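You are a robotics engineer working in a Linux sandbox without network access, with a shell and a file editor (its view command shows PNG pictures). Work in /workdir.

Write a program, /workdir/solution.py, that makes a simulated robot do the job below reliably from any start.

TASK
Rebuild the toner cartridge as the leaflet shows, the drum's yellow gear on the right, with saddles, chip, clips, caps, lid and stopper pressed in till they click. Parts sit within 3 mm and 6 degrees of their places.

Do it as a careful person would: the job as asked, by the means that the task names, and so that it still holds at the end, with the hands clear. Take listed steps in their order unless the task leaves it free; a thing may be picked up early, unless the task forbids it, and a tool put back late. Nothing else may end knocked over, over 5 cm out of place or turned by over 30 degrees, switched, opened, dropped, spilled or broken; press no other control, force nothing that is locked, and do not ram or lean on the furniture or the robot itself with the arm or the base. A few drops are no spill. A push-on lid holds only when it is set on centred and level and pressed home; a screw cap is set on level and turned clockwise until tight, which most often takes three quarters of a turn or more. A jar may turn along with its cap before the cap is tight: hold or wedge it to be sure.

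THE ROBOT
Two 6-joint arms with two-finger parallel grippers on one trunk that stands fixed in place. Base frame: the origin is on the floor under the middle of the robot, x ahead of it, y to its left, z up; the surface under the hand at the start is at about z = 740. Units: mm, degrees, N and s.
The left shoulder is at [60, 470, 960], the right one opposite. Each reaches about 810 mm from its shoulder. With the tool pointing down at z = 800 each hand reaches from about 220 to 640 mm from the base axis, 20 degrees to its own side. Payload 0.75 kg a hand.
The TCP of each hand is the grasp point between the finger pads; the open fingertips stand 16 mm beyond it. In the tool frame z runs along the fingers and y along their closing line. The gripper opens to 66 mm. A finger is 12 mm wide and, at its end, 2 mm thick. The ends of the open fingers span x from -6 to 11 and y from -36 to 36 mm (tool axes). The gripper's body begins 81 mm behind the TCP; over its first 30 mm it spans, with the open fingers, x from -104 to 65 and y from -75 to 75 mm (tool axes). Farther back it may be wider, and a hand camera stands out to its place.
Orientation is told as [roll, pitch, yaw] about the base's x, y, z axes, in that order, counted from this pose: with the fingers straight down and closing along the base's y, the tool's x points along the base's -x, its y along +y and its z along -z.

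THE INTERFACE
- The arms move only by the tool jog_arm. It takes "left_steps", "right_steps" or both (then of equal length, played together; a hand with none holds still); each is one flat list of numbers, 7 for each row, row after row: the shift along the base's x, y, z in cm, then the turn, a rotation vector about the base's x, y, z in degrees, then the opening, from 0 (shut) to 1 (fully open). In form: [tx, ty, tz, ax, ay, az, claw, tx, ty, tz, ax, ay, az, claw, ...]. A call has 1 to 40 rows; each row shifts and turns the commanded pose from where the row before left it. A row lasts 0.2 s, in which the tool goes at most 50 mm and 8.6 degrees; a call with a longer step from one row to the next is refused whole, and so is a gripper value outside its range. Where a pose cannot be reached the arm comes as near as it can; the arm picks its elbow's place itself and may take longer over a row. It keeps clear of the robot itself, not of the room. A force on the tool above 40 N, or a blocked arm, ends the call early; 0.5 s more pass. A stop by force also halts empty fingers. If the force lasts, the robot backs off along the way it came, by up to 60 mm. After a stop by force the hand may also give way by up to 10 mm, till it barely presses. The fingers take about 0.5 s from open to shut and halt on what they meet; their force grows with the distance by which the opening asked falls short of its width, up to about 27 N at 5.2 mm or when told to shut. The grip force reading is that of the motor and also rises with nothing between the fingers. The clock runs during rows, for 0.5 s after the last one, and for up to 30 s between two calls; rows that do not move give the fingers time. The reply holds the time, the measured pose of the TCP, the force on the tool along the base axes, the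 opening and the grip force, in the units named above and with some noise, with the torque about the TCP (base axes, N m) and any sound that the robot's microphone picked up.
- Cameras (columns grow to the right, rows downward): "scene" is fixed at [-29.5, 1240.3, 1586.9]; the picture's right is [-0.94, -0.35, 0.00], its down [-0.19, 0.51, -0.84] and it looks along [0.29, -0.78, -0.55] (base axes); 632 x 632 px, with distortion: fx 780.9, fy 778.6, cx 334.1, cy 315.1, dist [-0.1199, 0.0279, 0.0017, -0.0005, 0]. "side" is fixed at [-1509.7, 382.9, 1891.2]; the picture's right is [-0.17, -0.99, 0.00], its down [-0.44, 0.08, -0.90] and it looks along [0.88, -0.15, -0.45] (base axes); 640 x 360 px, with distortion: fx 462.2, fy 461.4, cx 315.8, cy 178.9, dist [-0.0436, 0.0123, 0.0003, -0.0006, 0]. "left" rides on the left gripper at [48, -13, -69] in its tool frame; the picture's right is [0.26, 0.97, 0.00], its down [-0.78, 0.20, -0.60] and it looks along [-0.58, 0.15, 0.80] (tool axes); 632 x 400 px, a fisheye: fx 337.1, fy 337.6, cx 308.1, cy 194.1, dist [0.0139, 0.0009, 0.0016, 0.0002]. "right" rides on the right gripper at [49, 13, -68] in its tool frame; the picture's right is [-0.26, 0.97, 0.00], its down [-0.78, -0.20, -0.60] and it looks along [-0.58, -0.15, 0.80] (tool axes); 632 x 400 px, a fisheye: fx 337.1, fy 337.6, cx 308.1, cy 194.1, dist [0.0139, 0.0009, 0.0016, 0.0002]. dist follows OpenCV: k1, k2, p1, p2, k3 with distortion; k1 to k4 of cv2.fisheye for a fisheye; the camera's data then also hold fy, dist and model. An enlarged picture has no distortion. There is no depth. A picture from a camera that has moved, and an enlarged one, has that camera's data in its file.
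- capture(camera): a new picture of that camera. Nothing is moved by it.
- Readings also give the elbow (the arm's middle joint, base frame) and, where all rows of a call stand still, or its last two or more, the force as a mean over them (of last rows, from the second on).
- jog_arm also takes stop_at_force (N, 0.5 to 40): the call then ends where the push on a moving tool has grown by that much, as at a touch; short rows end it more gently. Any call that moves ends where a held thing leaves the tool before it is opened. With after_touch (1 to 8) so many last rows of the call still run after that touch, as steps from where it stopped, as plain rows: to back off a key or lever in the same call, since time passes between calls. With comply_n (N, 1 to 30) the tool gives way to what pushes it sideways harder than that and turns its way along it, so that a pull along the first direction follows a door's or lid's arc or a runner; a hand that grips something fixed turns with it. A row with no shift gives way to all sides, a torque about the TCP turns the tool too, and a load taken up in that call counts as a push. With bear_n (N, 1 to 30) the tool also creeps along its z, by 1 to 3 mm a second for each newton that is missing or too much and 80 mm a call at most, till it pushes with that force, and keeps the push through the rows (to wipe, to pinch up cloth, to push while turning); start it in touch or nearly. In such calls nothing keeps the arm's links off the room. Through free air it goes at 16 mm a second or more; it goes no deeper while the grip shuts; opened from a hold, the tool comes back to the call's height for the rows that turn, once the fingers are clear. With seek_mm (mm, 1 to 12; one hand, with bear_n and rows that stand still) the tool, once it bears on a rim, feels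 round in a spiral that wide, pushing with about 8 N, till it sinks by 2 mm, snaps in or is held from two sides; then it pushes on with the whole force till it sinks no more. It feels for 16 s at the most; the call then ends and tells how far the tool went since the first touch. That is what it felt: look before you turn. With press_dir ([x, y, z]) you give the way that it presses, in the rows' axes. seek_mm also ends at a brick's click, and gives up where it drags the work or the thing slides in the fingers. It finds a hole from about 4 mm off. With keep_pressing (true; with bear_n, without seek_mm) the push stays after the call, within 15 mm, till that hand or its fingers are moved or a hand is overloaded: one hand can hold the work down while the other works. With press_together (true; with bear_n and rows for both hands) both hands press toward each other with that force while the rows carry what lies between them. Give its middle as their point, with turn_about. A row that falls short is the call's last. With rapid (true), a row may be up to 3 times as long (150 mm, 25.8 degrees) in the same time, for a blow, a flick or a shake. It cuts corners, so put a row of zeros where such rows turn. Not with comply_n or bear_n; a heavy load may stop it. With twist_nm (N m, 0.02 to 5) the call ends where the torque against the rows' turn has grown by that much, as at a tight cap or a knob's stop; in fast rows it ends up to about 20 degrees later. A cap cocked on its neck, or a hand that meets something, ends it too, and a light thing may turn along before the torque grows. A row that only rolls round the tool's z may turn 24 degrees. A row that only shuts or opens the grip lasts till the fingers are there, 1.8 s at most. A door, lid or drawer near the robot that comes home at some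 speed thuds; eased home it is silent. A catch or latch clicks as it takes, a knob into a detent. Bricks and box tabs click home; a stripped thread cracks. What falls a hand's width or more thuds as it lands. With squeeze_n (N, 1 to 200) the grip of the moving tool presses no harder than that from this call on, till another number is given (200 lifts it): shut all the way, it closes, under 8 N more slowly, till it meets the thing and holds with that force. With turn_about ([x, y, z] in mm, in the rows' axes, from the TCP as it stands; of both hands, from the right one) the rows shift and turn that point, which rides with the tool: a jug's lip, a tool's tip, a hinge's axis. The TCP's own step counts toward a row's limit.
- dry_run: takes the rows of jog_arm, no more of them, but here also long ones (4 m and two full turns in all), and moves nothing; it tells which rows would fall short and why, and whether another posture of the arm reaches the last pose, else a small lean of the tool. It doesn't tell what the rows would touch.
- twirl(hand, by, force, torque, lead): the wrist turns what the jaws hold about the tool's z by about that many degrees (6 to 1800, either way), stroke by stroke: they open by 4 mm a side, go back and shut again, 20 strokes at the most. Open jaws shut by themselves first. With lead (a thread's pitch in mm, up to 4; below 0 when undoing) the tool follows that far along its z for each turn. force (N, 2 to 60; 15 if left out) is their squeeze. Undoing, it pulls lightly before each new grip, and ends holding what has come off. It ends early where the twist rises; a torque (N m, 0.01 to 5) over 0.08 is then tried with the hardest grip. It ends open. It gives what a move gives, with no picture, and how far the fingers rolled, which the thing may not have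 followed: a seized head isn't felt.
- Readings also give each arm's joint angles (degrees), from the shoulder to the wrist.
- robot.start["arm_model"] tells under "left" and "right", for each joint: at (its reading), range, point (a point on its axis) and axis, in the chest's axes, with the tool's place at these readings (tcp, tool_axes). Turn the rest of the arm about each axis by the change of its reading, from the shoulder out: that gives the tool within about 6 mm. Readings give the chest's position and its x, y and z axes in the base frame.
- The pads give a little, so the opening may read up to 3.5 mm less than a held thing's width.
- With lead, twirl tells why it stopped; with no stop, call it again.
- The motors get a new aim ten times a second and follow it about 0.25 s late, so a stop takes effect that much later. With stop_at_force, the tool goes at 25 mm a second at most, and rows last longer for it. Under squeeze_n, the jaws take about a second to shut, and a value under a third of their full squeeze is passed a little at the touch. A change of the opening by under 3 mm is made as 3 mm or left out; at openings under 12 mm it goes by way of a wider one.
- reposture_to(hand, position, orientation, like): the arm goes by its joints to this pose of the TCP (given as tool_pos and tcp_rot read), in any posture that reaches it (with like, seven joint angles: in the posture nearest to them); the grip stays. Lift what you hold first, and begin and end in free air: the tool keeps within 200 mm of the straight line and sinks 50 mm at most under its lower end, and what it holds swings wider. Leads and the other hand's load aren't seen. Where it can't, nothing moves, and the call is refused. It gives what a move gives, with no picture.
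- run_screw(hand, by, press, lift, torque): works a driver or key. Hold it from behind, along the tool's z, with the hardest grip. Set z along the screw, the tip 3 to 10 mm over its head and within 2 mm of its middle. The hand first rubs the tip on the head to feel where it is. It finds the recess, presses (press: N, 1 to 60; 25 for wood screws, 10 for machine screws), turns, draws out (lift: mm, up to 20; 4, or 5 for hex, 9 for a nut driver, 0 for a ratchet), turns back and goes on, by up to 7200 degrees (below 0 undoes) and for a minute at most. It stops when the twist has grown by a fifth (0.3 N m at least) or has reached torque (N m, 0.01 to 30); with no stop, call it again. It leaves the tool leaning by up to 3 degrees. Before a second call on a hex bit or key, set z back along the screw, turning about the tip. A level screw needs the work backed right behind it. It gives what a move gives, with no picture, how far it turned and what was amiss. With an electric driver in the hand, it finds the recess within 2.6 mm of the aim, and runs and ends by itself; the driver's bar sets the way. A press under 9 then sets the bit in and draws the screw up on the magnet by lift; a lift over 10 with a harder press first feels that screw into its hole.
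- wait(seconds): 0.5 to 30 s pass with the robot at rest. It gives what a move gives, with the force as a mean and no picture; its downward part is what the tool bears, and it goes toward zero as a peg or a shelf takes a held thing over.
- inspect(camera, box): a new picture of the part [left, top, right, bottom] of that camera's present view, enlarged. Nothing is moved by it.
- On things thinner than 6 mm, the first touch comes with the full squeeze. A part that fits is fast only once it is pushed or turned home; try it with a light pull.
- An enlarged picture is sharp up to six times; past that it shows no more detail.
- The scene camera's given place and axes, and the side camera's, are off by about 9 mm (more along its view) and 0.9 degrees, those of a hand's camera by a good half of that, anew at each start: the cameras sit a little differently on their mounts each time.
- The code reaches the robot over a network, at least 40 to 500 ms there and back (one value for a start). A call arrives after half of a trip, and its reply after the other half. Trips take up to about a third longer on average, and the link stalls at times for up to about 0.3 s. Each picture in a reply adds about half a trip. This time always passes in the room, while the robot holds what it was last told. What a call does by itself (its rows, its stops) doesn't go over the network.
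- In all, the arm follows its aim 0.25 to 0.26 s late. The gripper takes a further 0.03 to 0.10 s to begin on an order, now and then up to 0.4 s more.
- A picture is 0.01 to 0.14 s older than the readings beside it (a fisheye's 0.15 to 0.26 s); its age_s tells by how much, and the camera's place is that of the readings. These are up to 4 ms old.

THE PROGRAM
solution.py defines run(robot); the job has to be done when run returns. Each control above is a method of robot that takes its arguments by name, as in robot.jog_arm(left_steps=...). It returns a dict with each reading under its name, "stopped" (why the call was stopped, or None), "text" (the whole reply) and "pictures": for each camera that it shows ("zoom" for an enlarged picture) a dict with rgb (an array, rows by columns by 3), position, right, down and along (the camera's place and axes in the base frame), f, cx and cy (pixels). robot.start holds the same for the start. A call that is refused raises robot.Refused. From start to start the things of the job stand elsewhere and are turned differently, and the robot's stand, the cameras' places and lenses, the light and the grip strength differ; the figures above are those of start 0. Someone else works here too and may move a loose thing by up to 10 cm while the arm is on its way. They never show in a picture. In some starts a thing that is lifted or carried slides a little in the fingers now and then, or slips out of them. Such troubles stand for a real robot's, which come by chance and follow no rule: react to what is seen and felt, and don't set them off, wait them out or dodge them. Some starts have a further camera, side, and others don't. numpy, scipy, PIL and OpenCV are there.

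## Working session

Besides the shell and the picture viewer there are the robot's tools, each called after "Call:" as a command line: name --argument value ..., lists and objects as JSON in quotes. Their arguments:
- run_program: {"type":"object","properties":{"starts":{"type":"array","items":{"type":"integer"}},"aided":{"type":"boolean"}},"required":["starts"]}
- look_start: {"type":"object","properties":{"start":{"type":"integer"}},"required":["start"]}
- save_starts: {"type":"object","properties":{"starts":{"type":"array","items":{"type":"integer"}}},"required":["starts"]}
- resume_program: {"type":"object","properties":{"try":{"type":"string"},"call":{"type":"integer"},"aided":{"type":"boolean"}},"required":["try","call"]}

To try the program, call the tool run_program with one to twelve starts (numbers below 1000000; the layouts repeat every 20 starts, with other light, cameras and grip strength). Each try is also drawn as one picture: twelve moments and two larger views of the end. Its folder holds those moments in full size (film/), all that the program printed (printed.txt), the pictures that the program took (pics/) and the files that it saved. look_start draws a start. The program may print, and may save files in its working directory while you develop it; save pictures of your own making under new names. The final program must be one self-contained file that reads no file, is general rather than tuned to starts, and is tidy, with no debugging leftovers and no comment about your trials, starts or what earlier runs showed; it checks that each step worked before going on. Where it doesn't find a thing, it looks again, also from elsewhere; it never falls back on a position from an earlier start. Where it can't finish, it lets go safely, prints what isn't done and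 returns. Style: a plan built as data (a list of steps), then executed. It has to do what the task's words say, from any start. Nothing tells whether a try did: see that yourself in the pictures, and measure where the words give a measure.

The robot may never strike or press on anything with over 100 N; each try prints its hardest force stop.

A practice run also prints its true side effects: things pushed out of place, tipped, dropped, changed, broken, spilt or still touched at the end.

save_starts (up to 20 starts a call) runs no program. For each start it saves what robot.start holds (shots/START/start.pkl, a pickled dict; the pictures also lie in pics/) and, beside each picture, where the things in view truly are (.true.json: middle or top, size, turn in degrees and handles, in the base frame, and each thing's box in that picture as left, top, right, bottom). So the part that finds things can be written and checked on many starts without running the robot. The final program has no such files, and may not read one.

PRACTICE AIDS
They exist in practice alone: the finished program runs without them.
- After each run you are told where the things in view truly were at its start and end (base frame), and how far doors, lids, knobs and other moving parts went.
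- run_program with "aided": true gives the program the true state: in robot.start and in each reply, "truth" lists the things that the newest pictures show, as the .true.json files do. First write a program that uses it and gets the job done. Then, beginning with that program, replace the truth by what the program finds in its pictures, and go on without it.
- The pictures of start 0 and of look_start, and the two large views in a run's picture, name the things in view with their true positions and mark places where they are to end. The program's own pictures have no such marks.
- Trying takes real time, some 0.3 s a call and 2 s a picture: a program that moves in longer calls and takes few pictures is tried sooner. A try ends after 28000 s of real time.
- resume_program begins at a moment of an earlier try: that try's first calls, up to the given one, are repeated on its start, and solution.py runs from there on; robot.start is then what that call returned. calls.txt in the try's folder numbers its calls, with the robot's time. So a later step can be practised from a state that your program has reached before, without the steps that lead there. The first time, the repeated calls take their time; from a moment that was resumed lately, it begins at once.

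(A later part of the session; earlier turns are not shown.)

```bash
cd /workdir; cat dev/src/90_plan*; cat dev/src/70_senses*
```

```text
# ---------------------------------------------------------------- the job

Step = namedtuple('Step', 'name action tries')


def leaflet():
    """The parts in the leaflet's order, each with its seat in the shell."""
    return [
        Part('chip', (-69.85, -69.05, 4), entry=9, push=24),
        Part('white saddle', (-108, -27.95, 4), entry=5, push=28),
        Part('blue saddle', (108, -27.95, 4), entry=5, push=28),
        Part('charge roller', (0, -27.95, 16.5), entry=8.5),
        Part('developer roller', (0, 4.15, 27), entry=20),
        Part('drum', (0, -16.9, 32), entry=20, drop=5),
        Part('auger', (0, 39.2, 16), entry=19, drop=11),
        Part('lid', (0, 38.7, 27), entry=5, push=36),
        Part('wiper', (0, -48.5, 29.8), entry=11.2),
        Part('stopper', (85, 38.7, 30), entry=6, push=32),
        Part('cap', (-127.5, -8.35, 40.2), entry=7, push=24, button=(0, 8, 12)),
        Part('cap', (127.5, -8.35, 40.2), entry=7, push=24, button=(0, 8, 12)),
        Part('clip', (-112, -48.5, 31.8), entry=9, push=28),
        Part('clip', (112, -48.5, 31.8), entry=9, push=28),
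        Part('cover', (0, -8.35, 45.8), entry=7.6),
    ]


def plan_for(hands):
    return [Step('calibrate the arms on the shell', hands.calibrate, 3),
            Step('look the table over', hands.survey, 3),
            *[Step('fit the ' + part.name, partial(hands.install, part), 8) for part in hands.parts],
            Step('draw the hands back', hands.withdraw, 3)]


def succeeds(step, hands):
    """Try a step till it works, recovering after each trouble."""
    for attempt in range(step.tries):
        try:
            if attempt:
                hands.recover()
            step.action()
            return True
        except (Trouble, hands.robot.Refused, np.linalg.LinAlgError) as trouble:
            print('%s: %s' % (step.name, trouble))
    return False


def execute(plan, hands):
    for k, step in enumerate(plan):
        if not succeeds(step, hands):
            succeeds(Step('let go', hands.recover, 3), hands)
            succeeds(plan[-1], hands)
            print('Not done: %s.' % ', '.join(rest.name for rest in plan[k:]))
            return
    print('The cartridge is rebuilt.')


def run(robot):
    hands = Hands(robot, leaflet())
    execute(plan_for(hands), hands)
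# ---------------------------------------------------------------- calibrating and finding

# The shell's pose in the frame of an arm's camera, at these joint readings.
Sight = namedtuple('Sight', 'arm reading local')
WORKTOP = np.array([(180, -580), (740, 580)])


def flat(pose):
    """The pose set level on the table."""
    return shift(*pose[:2, 3], TABLE) @ turn(Z * heading(pose[:, 0]))


def spun(pose, pivot, angle):
    return moved_about(pose, pivot, np.r_[0, 0, 0, 0, 0, angle])


def matches(kind, guesses, shot, reach, most, *known):
    """Fits of a thing that lies on something, from the best guesses and any known poses, scored by edges and colours."""
    slack = (5, 5, 1.5, 0.3, 0.3, 3 if kind.long else 8)
    fits = [fit(kind.solid, pose, [shot], slack, 4 if kind.long else 2)
            for pose in [*known, *slide(kind.solid, guesses, shot, reach)[:most]]]
    LOG('      matches', np.array([(found, shot.colour_match(kind.solid, pose)) for pose, found in fits]).ravel())
    return [(found + 0.4 * shot.colour_match(kind.solid, pose), pose) for pose, found in fits]


class Senses(Rig):
    """The rig, able to learn its own errors and to find the things."""

    def measure_mount(self, arm):
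        """Find where the camera truly sits on the hand, from the look of the fingers."""
        edges = FingerEdges(arm.gap)
        for _ in range(4):
            tool = arm.tool
            shot = self.shoot(arm, apply(tool, edges.rows[::8, :3]))
            shot.screens = []
            ray = unit(apply(tool, edges.middle) - shot.eye)
            guesses = slide(edges, [shift(ray * d) @ tool for d in range(-15, 16, 3)], shot, 16, ray)
            seen, found = max((fit(edges, pose, [shot], (9, 9, 9, 0.4, 0.4, 0.4), 2.5) for pose in guesses[:3]),
                              key=lambda result: result[1])
            LOG('mount', arm.hand, found, (inv(seen) @ shot.camera)[:3, 3] - arm.mount[:3, 3])
            if found > 0.75:
                arm.mount = arm.seen_mount = inv(seen) @ shot.camera
                return
            self.travel(arm, shift(60, 70 * arm.side, 0) @ tool)
        raise Trouble('the %s camera does not show the fingers' % arm.hand)

    def scan(self, low, high, times):
        """Wide pictures that show each spot of this stretch of the table so many times, as far as they can."""
        def spots(pitch):
            return np.array([(low[0] + (high[0] - low[0]) * u, low[1] + (high[1] - low[1]) * v, TABLE)
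                             for u in spaced(high[0] - low[0], pitch) for v in spaced(high[1] - low[1], pitch)])

        cells, options, shots = spots(30), [], []
        for arm, spot in product(self.arms, spots(130)):
            poses, strain = self.viewpoints(arm, spot, (330,), (0, 20))
            for pose in self.random.permutation(poses[strain < 1])[:14]:
                view = View(arm.lens, pose @ arm.mount, fingers(pose, FULL_GAP, 4))
                options.append((arm, pose, view.sees(cells) & (unit(view.eye - cells)[:, 2] > 0.68)))
        wanted, chosen = np.full(len(cells), times), []
        while options and len(chosen) < 14:
            arm, pose, seen = options.pop(np.argmax([(wanted[seen] ** 2).sum() for _, _, seen in options]))
            if (wanted[seen] ** 2).sum() < max(2, len(cells) / 60):
                break
            if not touches(arm.bodies(arm.solve(pose), FULL_GAP), self.obstacles(), 20):
                wanted = np.maximum(wanted - seen, 0)
                chosen.append((arm, pose))
        for arm in self.arms:
            for pose in sorted((pose for a, pose in chosen if a is arm), key=lambda pose: arm.solve(pose)[5]):
                self.look_from(arm, pose)
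                shots.append(self.shoot(arm, but=[self.shell, self.rack, *self.parts]))
            self.park(arm)
        return shots

    def shell_in(self, shot, guesses, doubt):
        """The shell's pose as one shot has it when the camera's own is doubt mm off, and how well it fits."""
        solid = self.shell.solid
        ray = unit(apply(guesses[0], solid.middle) - shot.eye)
        spread = (-1, -0.5, 0, 0.5, 1) if doubt > 6 else (0,)
        guesses = [moved_about(pose, apply(pose, solid.middle), np.r_[ray * far / 2, ray * roll / 7] * doubt)
                   for pose in guesses for far in spread for roll in spread]
        fits = [fit(solid, pose, [shot], (20, 20, 20, 5, 5, 5), 5) for pose in slide(solid, guesses, shot, doubt + 5, ray)[:4]]
        pose, _ = max(fits, key=lambda result: result[1], default=(guesses[0], 0))
        return fit(solid, pose, [shot], (20, 20, 20, 5, 5, 5), 2.5)

    def shell_anywhere(self, arm):
        """Find the shell wherever it stands in the view of an arm's camera."""
        shell = self.shell
        _, pose = sightings(shell.solid, shell.kind.rests[0], [self.shoot(arm, but=[shell])], 1)[0]
        shot = self.shoot(arm, bounds(shell.solid, pose, 25))
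        flipped = spun(pose, apply(pose, shell.solid.middle), 180)
        return max((self.shell_in(shot, [guess], 35) for guess in (pose, flipped)), key=lambda result: result[1])

    def calibrate(self):
        """Find the joints' offsets and the shell, from pictures of the shell in many postures."""
        shell, (left, right), sights = self.shell, self.arms, []
        for arm in self.arms:
            self.park(arm)
        for arm in self.arms:
            self.measure_mount(arm)
        shell.pose = None
        shell.pose = sightings(shell.solid, shell.kind.rests[0], self.scan((330, -300), (680, 300), 1), 1)[0][1]
        for arm, wanted in ((left, 7), (right, 7), (left, 8)):
            failed = []
            while (good := sum(sight.arm is arm for sight in sights)) < wanted:
                def sameness(arm, poses):
                    postures = failed + [sight.reading for sight in sights if sight.arm is arm]
                    gaps = [np.linalg.norm((arm.solve(poses) - q) / (25, 30, 40, 45, 40, 90), axis=1) for q in postures]
                    return sum(4 * np.exp(-gap ** 2 / 3) for gap in gaps)

                leans = (0, 20, 35, 48) if good else (0, 20, 30)
                self.face([arm], apply(shell.pose, grid_over(Z * 25, 110, 45)), (240, 300), leans, [shell], sameness, 0.75)
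                shot = self.shoot(arm, bounds(shell.solid, shell.pose, 10 if good > 2 else 30))
                pose, found = self.shell_in(shot, [shell.pose], (45, 30, 20, 10)[min(good, 3)]) if sights else (None, 0)
                if found < 0.5:
                    pose, found = self.shell_anywhere(arm)
                LOG('calib', arm.hand, found, arm.angles, step_between(shell.pose, pose))
                if found < 0.5:
                    failed.append(arm.reading)
                    if len(failed) > 4:
                        raise Trouble('the %s camera cannot make out the shell' % arm.hand)
                    continue
                sights.append(Sight(arm, arm.reading, inv(shot.camera) @ pose))
                if self.solve_offsets(sights, pose) > 6:
                    raise Trouble('the shell has been moved')
            self.park(arm)

    def solve_offsets(self, sights, latest):
        """Set the joint offsets, the cameras' slight turns and the shell's pose that explain the sights best.
        Returns the worst misfit in mm."""
        def unpack(x):
            errors = {arm: (e[:6], moved_about(arm.seen_mount, FingerEdges.middle, np.r_[0, 0, 0, e[6:]]))
                      for arm, e in zip(self.arms, x[3:].reshape(2, 9))}
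            return shift(x[0], x[1], TABLE) @ turn(Z * x[2]), errors

        def misfits(pose, errors):
            return np.array([step_between(pose, arm.forward(reading + errors[arm][0]) @ errors[arm][1] @ local)
                             for arm, reading, local in sights])

        def residuals(x):
            seen = misfits(*unpack(x)) / (0.7, 0.7, 0.7, 0.25, 0.25, 0.2)
            soften = (1 + (seen ** 2).sum(1, keepdims=True) / 12) ** -0.35
            return np.r_[(seen * soften).ravel(), x[3:] / np.tile((0.6, 0.8, 0.8, 2, 2, 3, 0.2, 0.2, 0.2), 2)]

        start = np.r_[latest[:2, 3], heading(latest[:, 0]), np.ravel([np.r_[arm.offset, 0, 0, 0] for arm in self.arms])]
        self.shell.pose, errors = unpack(least_squares(residuals, start).x)
        for arm in self.arms:
            arm.aim = arm.aim + errors[arm][0] - arm.offset
            arm.offset, arm.mount = errors[arm]
        LOG('  solved', [a.offset for a in self.arms], np.linalg.norm(misfits(self.shell.pose, errors)[:, :3], axis=1).max(), np.sqrt((misfits(self.shell.pose, errors) ** 2).mean(0)))
        return np.linalg.norm(misfits(self.shell.pose, errors)[:, :3], axis=1).max()

    def survey(self):
        """Find the table's edge, the rack, the parts, and whatever else stands at the back."""
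        shots = self.scan(*WORKTOP, 2)
        DUMP('survey', shots)
        self.edge = table_edge(shots) + 6
        self.background = [UNKNOWN._replace(pose=shift(self.shell.middle[0] - 480, 0, 0))]
        _, self.rack.pose = sightings(self.rack.solid, self.rack.kind.rests[0], shots, 1)[0]
        self.rack.pose, _ = fit(self.rack.solid, self.rack.pose, shots, (8, 8, 0.1, 0.05, 0.05, 4), 10)
        LOG('edge', self.edge, 'rack', self.rack.middle, _)
        for part in self.parts[::-1]:
            if part.kind.striking:
                self.search(part, shots)
        self.covered = sum(chart(shots, TABLE, ['table', 'shade']).values()) < 0.4
        self.outline_background()
        for part in sorted(self.parts, key=lambda part: not part.kind.long):
            if not part.kind.striking:
                self.search(part, shots)

    def outline_background(self):
        """What covers the back of the table and is no thing of the job is kept clear of, as a wall."""
        cells = table_cells(TABLE + 2)
        for solid, pose, _ in self.things():
            local = apply(inv(pose), cells)
            self.covered &= ((local < solid.low - 28) | (local > solid.high + 28)).any(1).reshape(CELLS)
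        crowded = self.covered.reshape(CELLS[0] // 8, 8, -1, 4).mean((1, 3)) > 0.45
        corners = CORNER + CELL * np.argwhere(crowded[:-1] & crowded[1:]) * (8, 4)
        corners = [(x, y) for x, y in corners if x > 520 and abs(y) < 480]
        fronts = {y: max(min(x for x, beside in corners if 0 <= k * (beside - y) < 65) for k in (-1, 1)) for _, y in corners}
        pieces = [prism(1, y - 3, y + 13, [(x - 14, TABLE), (900, TABLE), (900, 990), (x + 40, 990)]) for y, x in fronts.items()]
        self.background = [Body(Solid(pieces, 200), np.eye(4))] if pieces else []
        LOG('background', {int(y): int(x) for y, x in sorted(fronts.items())[::3]})

    def search(self, part, shots):
        """Look closely at the likeliest places in these shots till the part is found there."""
        kind, part.pose = part.kind, None
        cells = table_cells(TABLE + 2).reshape(*CELLS, 3)
        allowed = (cells[..., 0] > self.edge) & (cells[..., 0] < 760) & (np.abs(cells[..., 1]) < 580)
        if self.background and not kind.striking:
            allowed &= [clearance(row, self.background) > 20 for row in cells]
        known, least, candidates, tried = self.things([self.rack]), 0.45 if kind.long else 0.08, [], []
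        for rest in kind.rests[:2]:
            for score, pose in sightings(kind.solid, rest, shots, 4, known, allowed):
                merit, pose = self.laid(kind, pose, shots) if kind.long else (0, pose)
                candidates.append((score + merit, pose))
        for score, pose in sorted(candidates, key=lambda candidate: -candidate[0]):
            middle = apply(pose, kind.solid.middle)
            if score > least and len(tried) < 6 and all(np.linalg.norm(middle - other) > 12 for other in tried):
                tried.append(middle)
                part.pose = pose
                LOG('candidate', kind.name, score, middle)
                if self.examine(part):
                    return True
                part.pose = None
        return False

    def examine(self, part):
        """Look closely at where the part should lie, and from other sides while it is in doubt how; whether it is there."""
        long, sides = part.kind.long, []

        def side(arm, poses):
            return unit((poses @ arm.mount)[..., :2, 3] - part.middle[:2])

        def sameness(arm, poses):
            return sum(3 * (side(arm, poses) @ other) ** 2 for other in sides)

        for _ in range(2):
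            arm = self.face(self.arms, bounds(part.solid, part.pose, 2 if long else 12), (260, 320) if long else (170, 210),
                            (0, 15, 30) if long else (20, 32), [part], sameness, 0.85 if long else 0.99)
            lead = arm and self.recognise(part, self.shoot(arm, bounds(part.solid, part.pose, 20), [part]))
            if lead is None:
                break
            sides.append(side(arm, arm.tool))
            if lead > 0.06:
                break
        part.sure = bool(sides)
        return part.sure

    def recognise(self, part, shot):
        """Fit the part to a shot in the way of lying that fits best. Returns its lead over any other, or None.
        A way that looks the same all round has but one guess, so it is tried again where the best fit has the part."""
        def fitted(likely, guesses, most, *known):
            return [(score + likely, score, shift(Z * apply(guesses[0] - pose, solid.middle)[2]) @ pose)
                    for score, pose in matches(kind, guesses, shot, 14, most, *known)]

        def best():
            return max(results, key=lambda result: result[0], default=(0, 0, part.pose))

        kind, solid = part.kind, part.solid
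        if kind.long:
            ways = [(0, [spun(part.pose, part.middle, half + angle) for angle in (0, -3, 3)]) for half in (0, 180)]
        else:
            spot = shift(*part.middle[:2], apply(part.pose, solid.corners)[:, 2].min() - TABLE)
            ways = [(0.1 * (k < 2), spot @ kind.turnings(rest, 140 / solid.radius)) for k, rest in enumerate(kind.rests)]
        results = [result for way in ways for result in fitted(*way, 1 if kind.long else 4)]
        for likely, guesses in ways:
            if len(guesses) == 1:
                results += fitted(likely, guesses, 0, shift(*apply(best()[2] - guesses[0], solid.middle)[:2], 0) @ guesses[0])
        rank, score, pose = best()
        lead = rank - max((other for other, _, rival in results if not kind.alike(pose, rival)), default=0)
        LOG('  recognise', kind.name, score, lead, apply(pose, solid.middle), pose[2, :3], round(heading(pose[:, 0])))
        DUMP('recognise', (kind.name, shot, part.pose, pose))
        if score > (0.62 if kind.long else 0.72):
            part.pose = pose
            return lead

    def last_look(self, part, arm):
        """Fit the part, lying as it did, to a shot from the hand that is about to take it."""
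        shot = self.shoot(arm, bounds(part.solid, part.pose, 14))
        step = 2 if part.kind.long else 7
        guesses = [spun(part.pose, part.middle, angle) for angle in (0, -step, step)]
        score, pose = max(matches(part.kind, guesses, shot, 9, 3, part.pose),
                          key=lambda result: result[0] - 0.015 * distance(part.solid, result[1], part.pose))
        LOG('  last look', part.name, score, step_between(part.pose, pose))
        DUMP('recognise', (part.name, shot, part.pose, pose))
        if score < 0.6:
            raise Trouble('the %s is not where it was' % part.name)
        part.pose = pose

    def share_on_rack(self, pose):
        """How much of a roller's length is over the rack."""
        local = apply(inv(self.rack.pose) @ pose, np.outer(np.linspace(-110, 110, 11), X))
        return (np.abs(local[:, :2]) < (87, 106)).all(1).mean()

    def settled(self, kind, pose):
        """How a thing is likeliest to lie when it has come down from this pose."""
        rest = kind.rests[int(kind.rolls and self.share_on_rack(pose) > 0)]
        return shift(*apply(pose, kind.solid.middle)[:2], 0) @ turn(Z * heading(pose[:, 0])) @ rest

    def laid(self, kind, pose, shots):
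        """Fit a long part to wide shots; returns how likely it is to lie so, and its pose.
        A roller is likeliest to lie on the rack, else on the table, or it leans from the one to the other."""
        pose, found = fit(kind.solid, pose, shots, (8, 8, 0.1, 0.05, 0.05, 3), 8)
        share = kind.rolls and self.share_on_rack(pose)
        if 0 < share < 0.5:
            pose, found = fit(kind.solid, pose, shots, (8, 8, 6, 3, 3, 3), 8)
            return found, pose
        supported = abs(self.settled(kind, pose)[2, 3] - pose[2, 3]) < RACK / 2
        return found + supported * (0.2 if share else 0.1), pose

    def locate(self, part):
        """Find a part again: where it was, round about there, then all over the table."""
        stretches, reach = [WORKTOP], 110 + part.solid.radius
        if part.pose is not None:
            stretches.insert(0, np.clip(part.middle[:2] + [[-reach], [reach]], *WORKTOP))
        if part.pose is None or not self.examine(part):
            if not any(self.search(part, self.scan(*stretch, 2)) for stretch in stretches):
                raise Trouble('the %s is nowhere to be seen' % part.name)
        self.outline_background()

    def find_shell(self):
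        """Take a close look at the shell where it should stand or, failing that, where wide pictures suggest.
        Returns the arm that looked."""
        shell = self.shell
        for attempt in range(3):
            if attempt:
                shell.pose = sightings(shell.solid, shell.kind.rests[0], self.scan((250, -330), (680, 330), 1), 1)[0][1]
            shell.pose = flat(shell.pose)
            leans = (0, 15, 30) if attempt else (0, 15)
            arm = self.face(self.arms, apply(shell.pose, grid_over(Z * 25, 120, 55)), (260, 320), leans, [shell])
            if arm:
                pose, found = (self.shell_anywhere(arm) if attempt else
                               self.shell_in(self.shoot(arm, bounds(shell.solid, shell.pose, 20)), [shell.pose], 10))
                LOG('find shell', found, step_between(shell.pose, pose))
                if found > 0.5:
                    shell.pose, shell.sure = flat(pose), True
                    return arm
        raise Trouble('the shell is nowhere to be seen')

    def catch_up(self):
        """Find whatever may not be where it was last seen."""
        if not self.shell.sure:
            self.find_shell()
        for part in self.parts:
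            if not part.sure and not part.fitted:
                self.locate(part)
```

```bash
cd /workdir; cat dev/show.sh; grep -a -v 'matches\|solved\|calib' runs/053_start114/log.txt | cut -c1-170 | head -150; cat runs/053_start114/printed.txt | tail -20
```

```text
#!/bin/bash
# show.sh RUN [grep -v pattern]
cd /workdir; cat runs/$1*/log.txt | grep -av 'File\|~~\|SAID ..stops so' | grep -v "${2:-@@@}" | sed 's/  */ /g; s/\[ /[/g' | cut -c1-190
[0]       fits route 820.0 0 0
[2]       fits route 820.0 0 0
[5] mount left 0.99 [0.04 1.28 8.34]
[6] mount right 0.99 [  3.5    1.34 -10.1 ]
[6]       fits route 820.0 0 0
[9]       fits route 820.0 0 0
[11]       fits route 820.0 0 0
[13]       fits route 820.0 0 0
[15]       fits route 820.0 0 0
[20]       fits route 820.0 0 0
[23]       fits route 820.0 0 0
[26]       fits route 820.0 0 0
[29]       fits route 820.0 6 6
[32]       fits route 820.0 0 0
[35]       fits route 820.0 0 0
[39]       fits route 820.0 0 0
[42]       fits route 820.0 0 0
[45]       fits route 820.0 0 0
[48]       fits route 820.0 0 0
[51]       fits route 820.0 6 6
[54]       fits route 820.0 12 12
[57]       fits route 820.0 0 0
[60]       fits route 820.0 0 0
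[64]       fits route 820.0 0 0
[66]       fits route 820.0 0 0
[69]       fits route 820.0 0 0
[71] STATE 1
[71] STEP 1 look the table over
[71]       fits route 820.0 0 0
[74]       fits route 820.0 0 0
[76]       fits route 820.0 0 0
[79]       fits route 820.0 0 0
[81]       fits route 820.0 0 0
[84]       fits route 820.0 0 0
[86]       fits route 820.0 0 0
[89]       fits route 820.0 0 0
[91]       fits route 820.0 0 0
[94]       fits route 820.0 0 0
[96]       fits route 820.0 0 0
[98]       fits route 820.0 0 0
[101]       fits route 820.0 6 6
[104]       fits route 820.0 0 0
[107]       fits route 820.0 0 0
[110]       fits route 820.0 0 0
[112] edge 298.0 rack [573.26 325.47 749.99] 0.45
[112] candidate cover 1.8 [ 626.99 -356.46  744.95]
[112]       fits route 820.0 0 0
[114]   recognise cover 1.36 1.36 [ 626.95 -357.24  744.95] [-0. -0.  1.] -98
[114] candidate wiper 1.55 [ 422.99 -331.09  746.05]
[114]       fits route 820.0 0 0
[116]   recognise wiper 1.25 0.44 [ 422.38 -331.05  746.05] [-0. -0.  1.] -88
[116] candidate lid 1.52 [ 505.99 -363.58  750.63]
[116]       fits route 820.0 0 0
[118]   recognise lid 1.12 0.33 [ 505.95 -364.19  750.63] [-0. -0.  1.] 75
[118] candidate drum 1.6 [649.88 345.67 767.96]
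[118]       fits route 820.0 0 0
[120]   recognise drum 1.18 0.25 [649.45 345.84 767.96] [0. 0. 1.] -75
[120] candidate developer roller 1.53 [599.23 331.92 763.04]
[120]       fits route 820.0 0 0
[122]   recognise developer roller 0.97 0.97 [598.99 332.37 763.04] [ 0. -0.  1.] 105
[122] candidate charge roller 1.73 [498.55 304.89 761.99]
[122]       fits route 820.0 0 0
[124]   recognise charge roller 1.3 1.3 [497.86 304.12 761.99] [ 0. -0.  1.] 105
[124] background {-310: 710, -280: 710, -250: 710, -220: 710, -190: 710, -160: 710, -130: 710, -100: 710, -70: 710, -40: 710, -10: 710, 20: 710, 50: 710, 80: 710}
[124] candidate auger 1.19 [548.81 319.71 762.54]
[124]       fits route 820.0 0 0
[126]   recognise auger 0.88 0.88 [548.42 318.91 762.54] [ 0. -0.  1.] -75
[126] candidate chip 0.7 [402.5 -30.  751. ]
[126]       fits route 820.0 0 0
[128]   recognise chip 1.23 0.34 [403.7  -27.06 751.  ] [-0.  0.  1.] 101
[128] candidate white saddle 0.24 [387.5  97.5 746. ]
[128]       fits route 816.79 0 0
[130]   recognise white saddle 0.92 0.42 [392.36 102.   746.  ] [ 1.  0. -0.] 161
[130] candidate stopper 0.95 [ 357.5  -295.    750.45]
[130]       fits route 774.8 0 0
[132]   recognise stopper 1.27 0.36 [ 355.1  -293.56  750.77] [ 0. -0.  1.] 8
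[132] candidate cap 0.83 [347.5   17.5  750.45]
[132]       fits route 775.77 0 0
[134]   recognise cap 1.13 0.32 [346.57  20.07 746.4 ] [ 1. -0.  0.] -54
[134] candidate cap 0.78 [ 335.   -167.5   750.45]
[134]       fits route 820.0 0 0
[136]   recognise cap 1.03 0.24 [ 332.06 -161.74  746.4 ] [ 1.  0. -0.] 156
[136] candidate clip 0.87 [ 400.   -150.    746.95]
[136]       fits route 820.0 0 0
[138]   recognise clip 1.31 0.25 [ 400.1  -149.05  747.35] [-0.  0.  1.] 1
[138] candidate clip 0.87 [410.    15.   746.95]
[138]       fits route 820.0 0 0
[140]   recognise clip 1.27 0.33 [408.79  13.54 747.35] [-0. -0.  1.] 1
[140] STATE 2
[140] STEP 2 fit the chip
[140]       fits route 820.0 0 0
[142] find shell 0.65 [-0.54 -0.41  0.38 -0.17  0.01  0.01]
[142]       fits route 820.0 0 0
[145]       fits route 820.0 0 0
[147]       fits route 820.0 0 0
[149]       fits route 820.0 0 0
[152]       fits route 820.0 0 0
[155]       fits route 820.0 0 0
[158]       fits route 820.0 0 0
[160]       fits route 820.0 0 0
[163]       fits route 820.0 0 0
[165]       fits route 820.0 0 0
[167]       fits route 820.0 0 0
[170]       fits route 820.0 0 0
[172]       fits route 820.0 0 0
[175]       fits route 820.0 0 0
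[177]       fits route 820.0 0 0
[179]       fits route 820.0 0 0
[181] TROUBLE fit the chip: the blue saddle is nowhere to be seen
[183] STEP 2 fit the chip
[183]       fits route 820.0 0 0
[186] find shell 0.67 [ 0.24  0.1   0.57 -0.08  0.03  0.1 ]
[186]       fits route 820.0 0 0
[189]       fits route 820.0 0 0
[191]       fits route 820.0 0 0
[193]       fits route 820.0 0 0
[195]       fits route 820.0 0 0
[198]       fits route 820.0 0 0
[201]       fits route 820.0 0 0
[203]       fits route 820.0 0 0
[205]       fits route 820.0 0 0
[208]       fits route 820.0 0 0
[210]       fits route 820.0 0 0
[212]       fits route 820.0 0 0
[214]       fits route 820.0 0 0
[216]       fits route 820.0 0 0
[219]       fits route 820.0 0 0
[221]       fits route 820.0 0 0
[223] TROUBLE fit the chip: the blue saddle is nowhere to be seen
[225] STEP 2 fit the chip
[225]       fits route 820.0 0 0
[228] find shell 0.67 [ 0.32  0.68  0.32  0.01  0.02 -0.09]
[228]       fits route 820.0 0 0
[231]       fits route 820.0 0 0
[233]       fits route 820.0 0 0
[235]       fits route 820.0 0 0
[238]       fits route 820.0 0 0
[240]       fits route 820.0 0 0
[242]       fits route 820.0 0 0
[244]       fits route 820.0 0 0
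[246]       fits route 820.0 0 0
[248]       fits route 820.0 0 0
[251]       fits route 820.0 0 0
[253]       fits route 820.0 0 0
[255]       fits route 820.0 0 0
[258]       fits route 820.0 0 0
[260]       fits route 820.0 0 0
[263]       fits route 820.0 0 0
[265] TROUBLE fit the chip: the blue saddle is nowhere to be seen
[267] STEP 2 fit the chip
Not done: fit the chip, fit the white saddle, fit the blue saddle, fit the charge roller, fit the de
```

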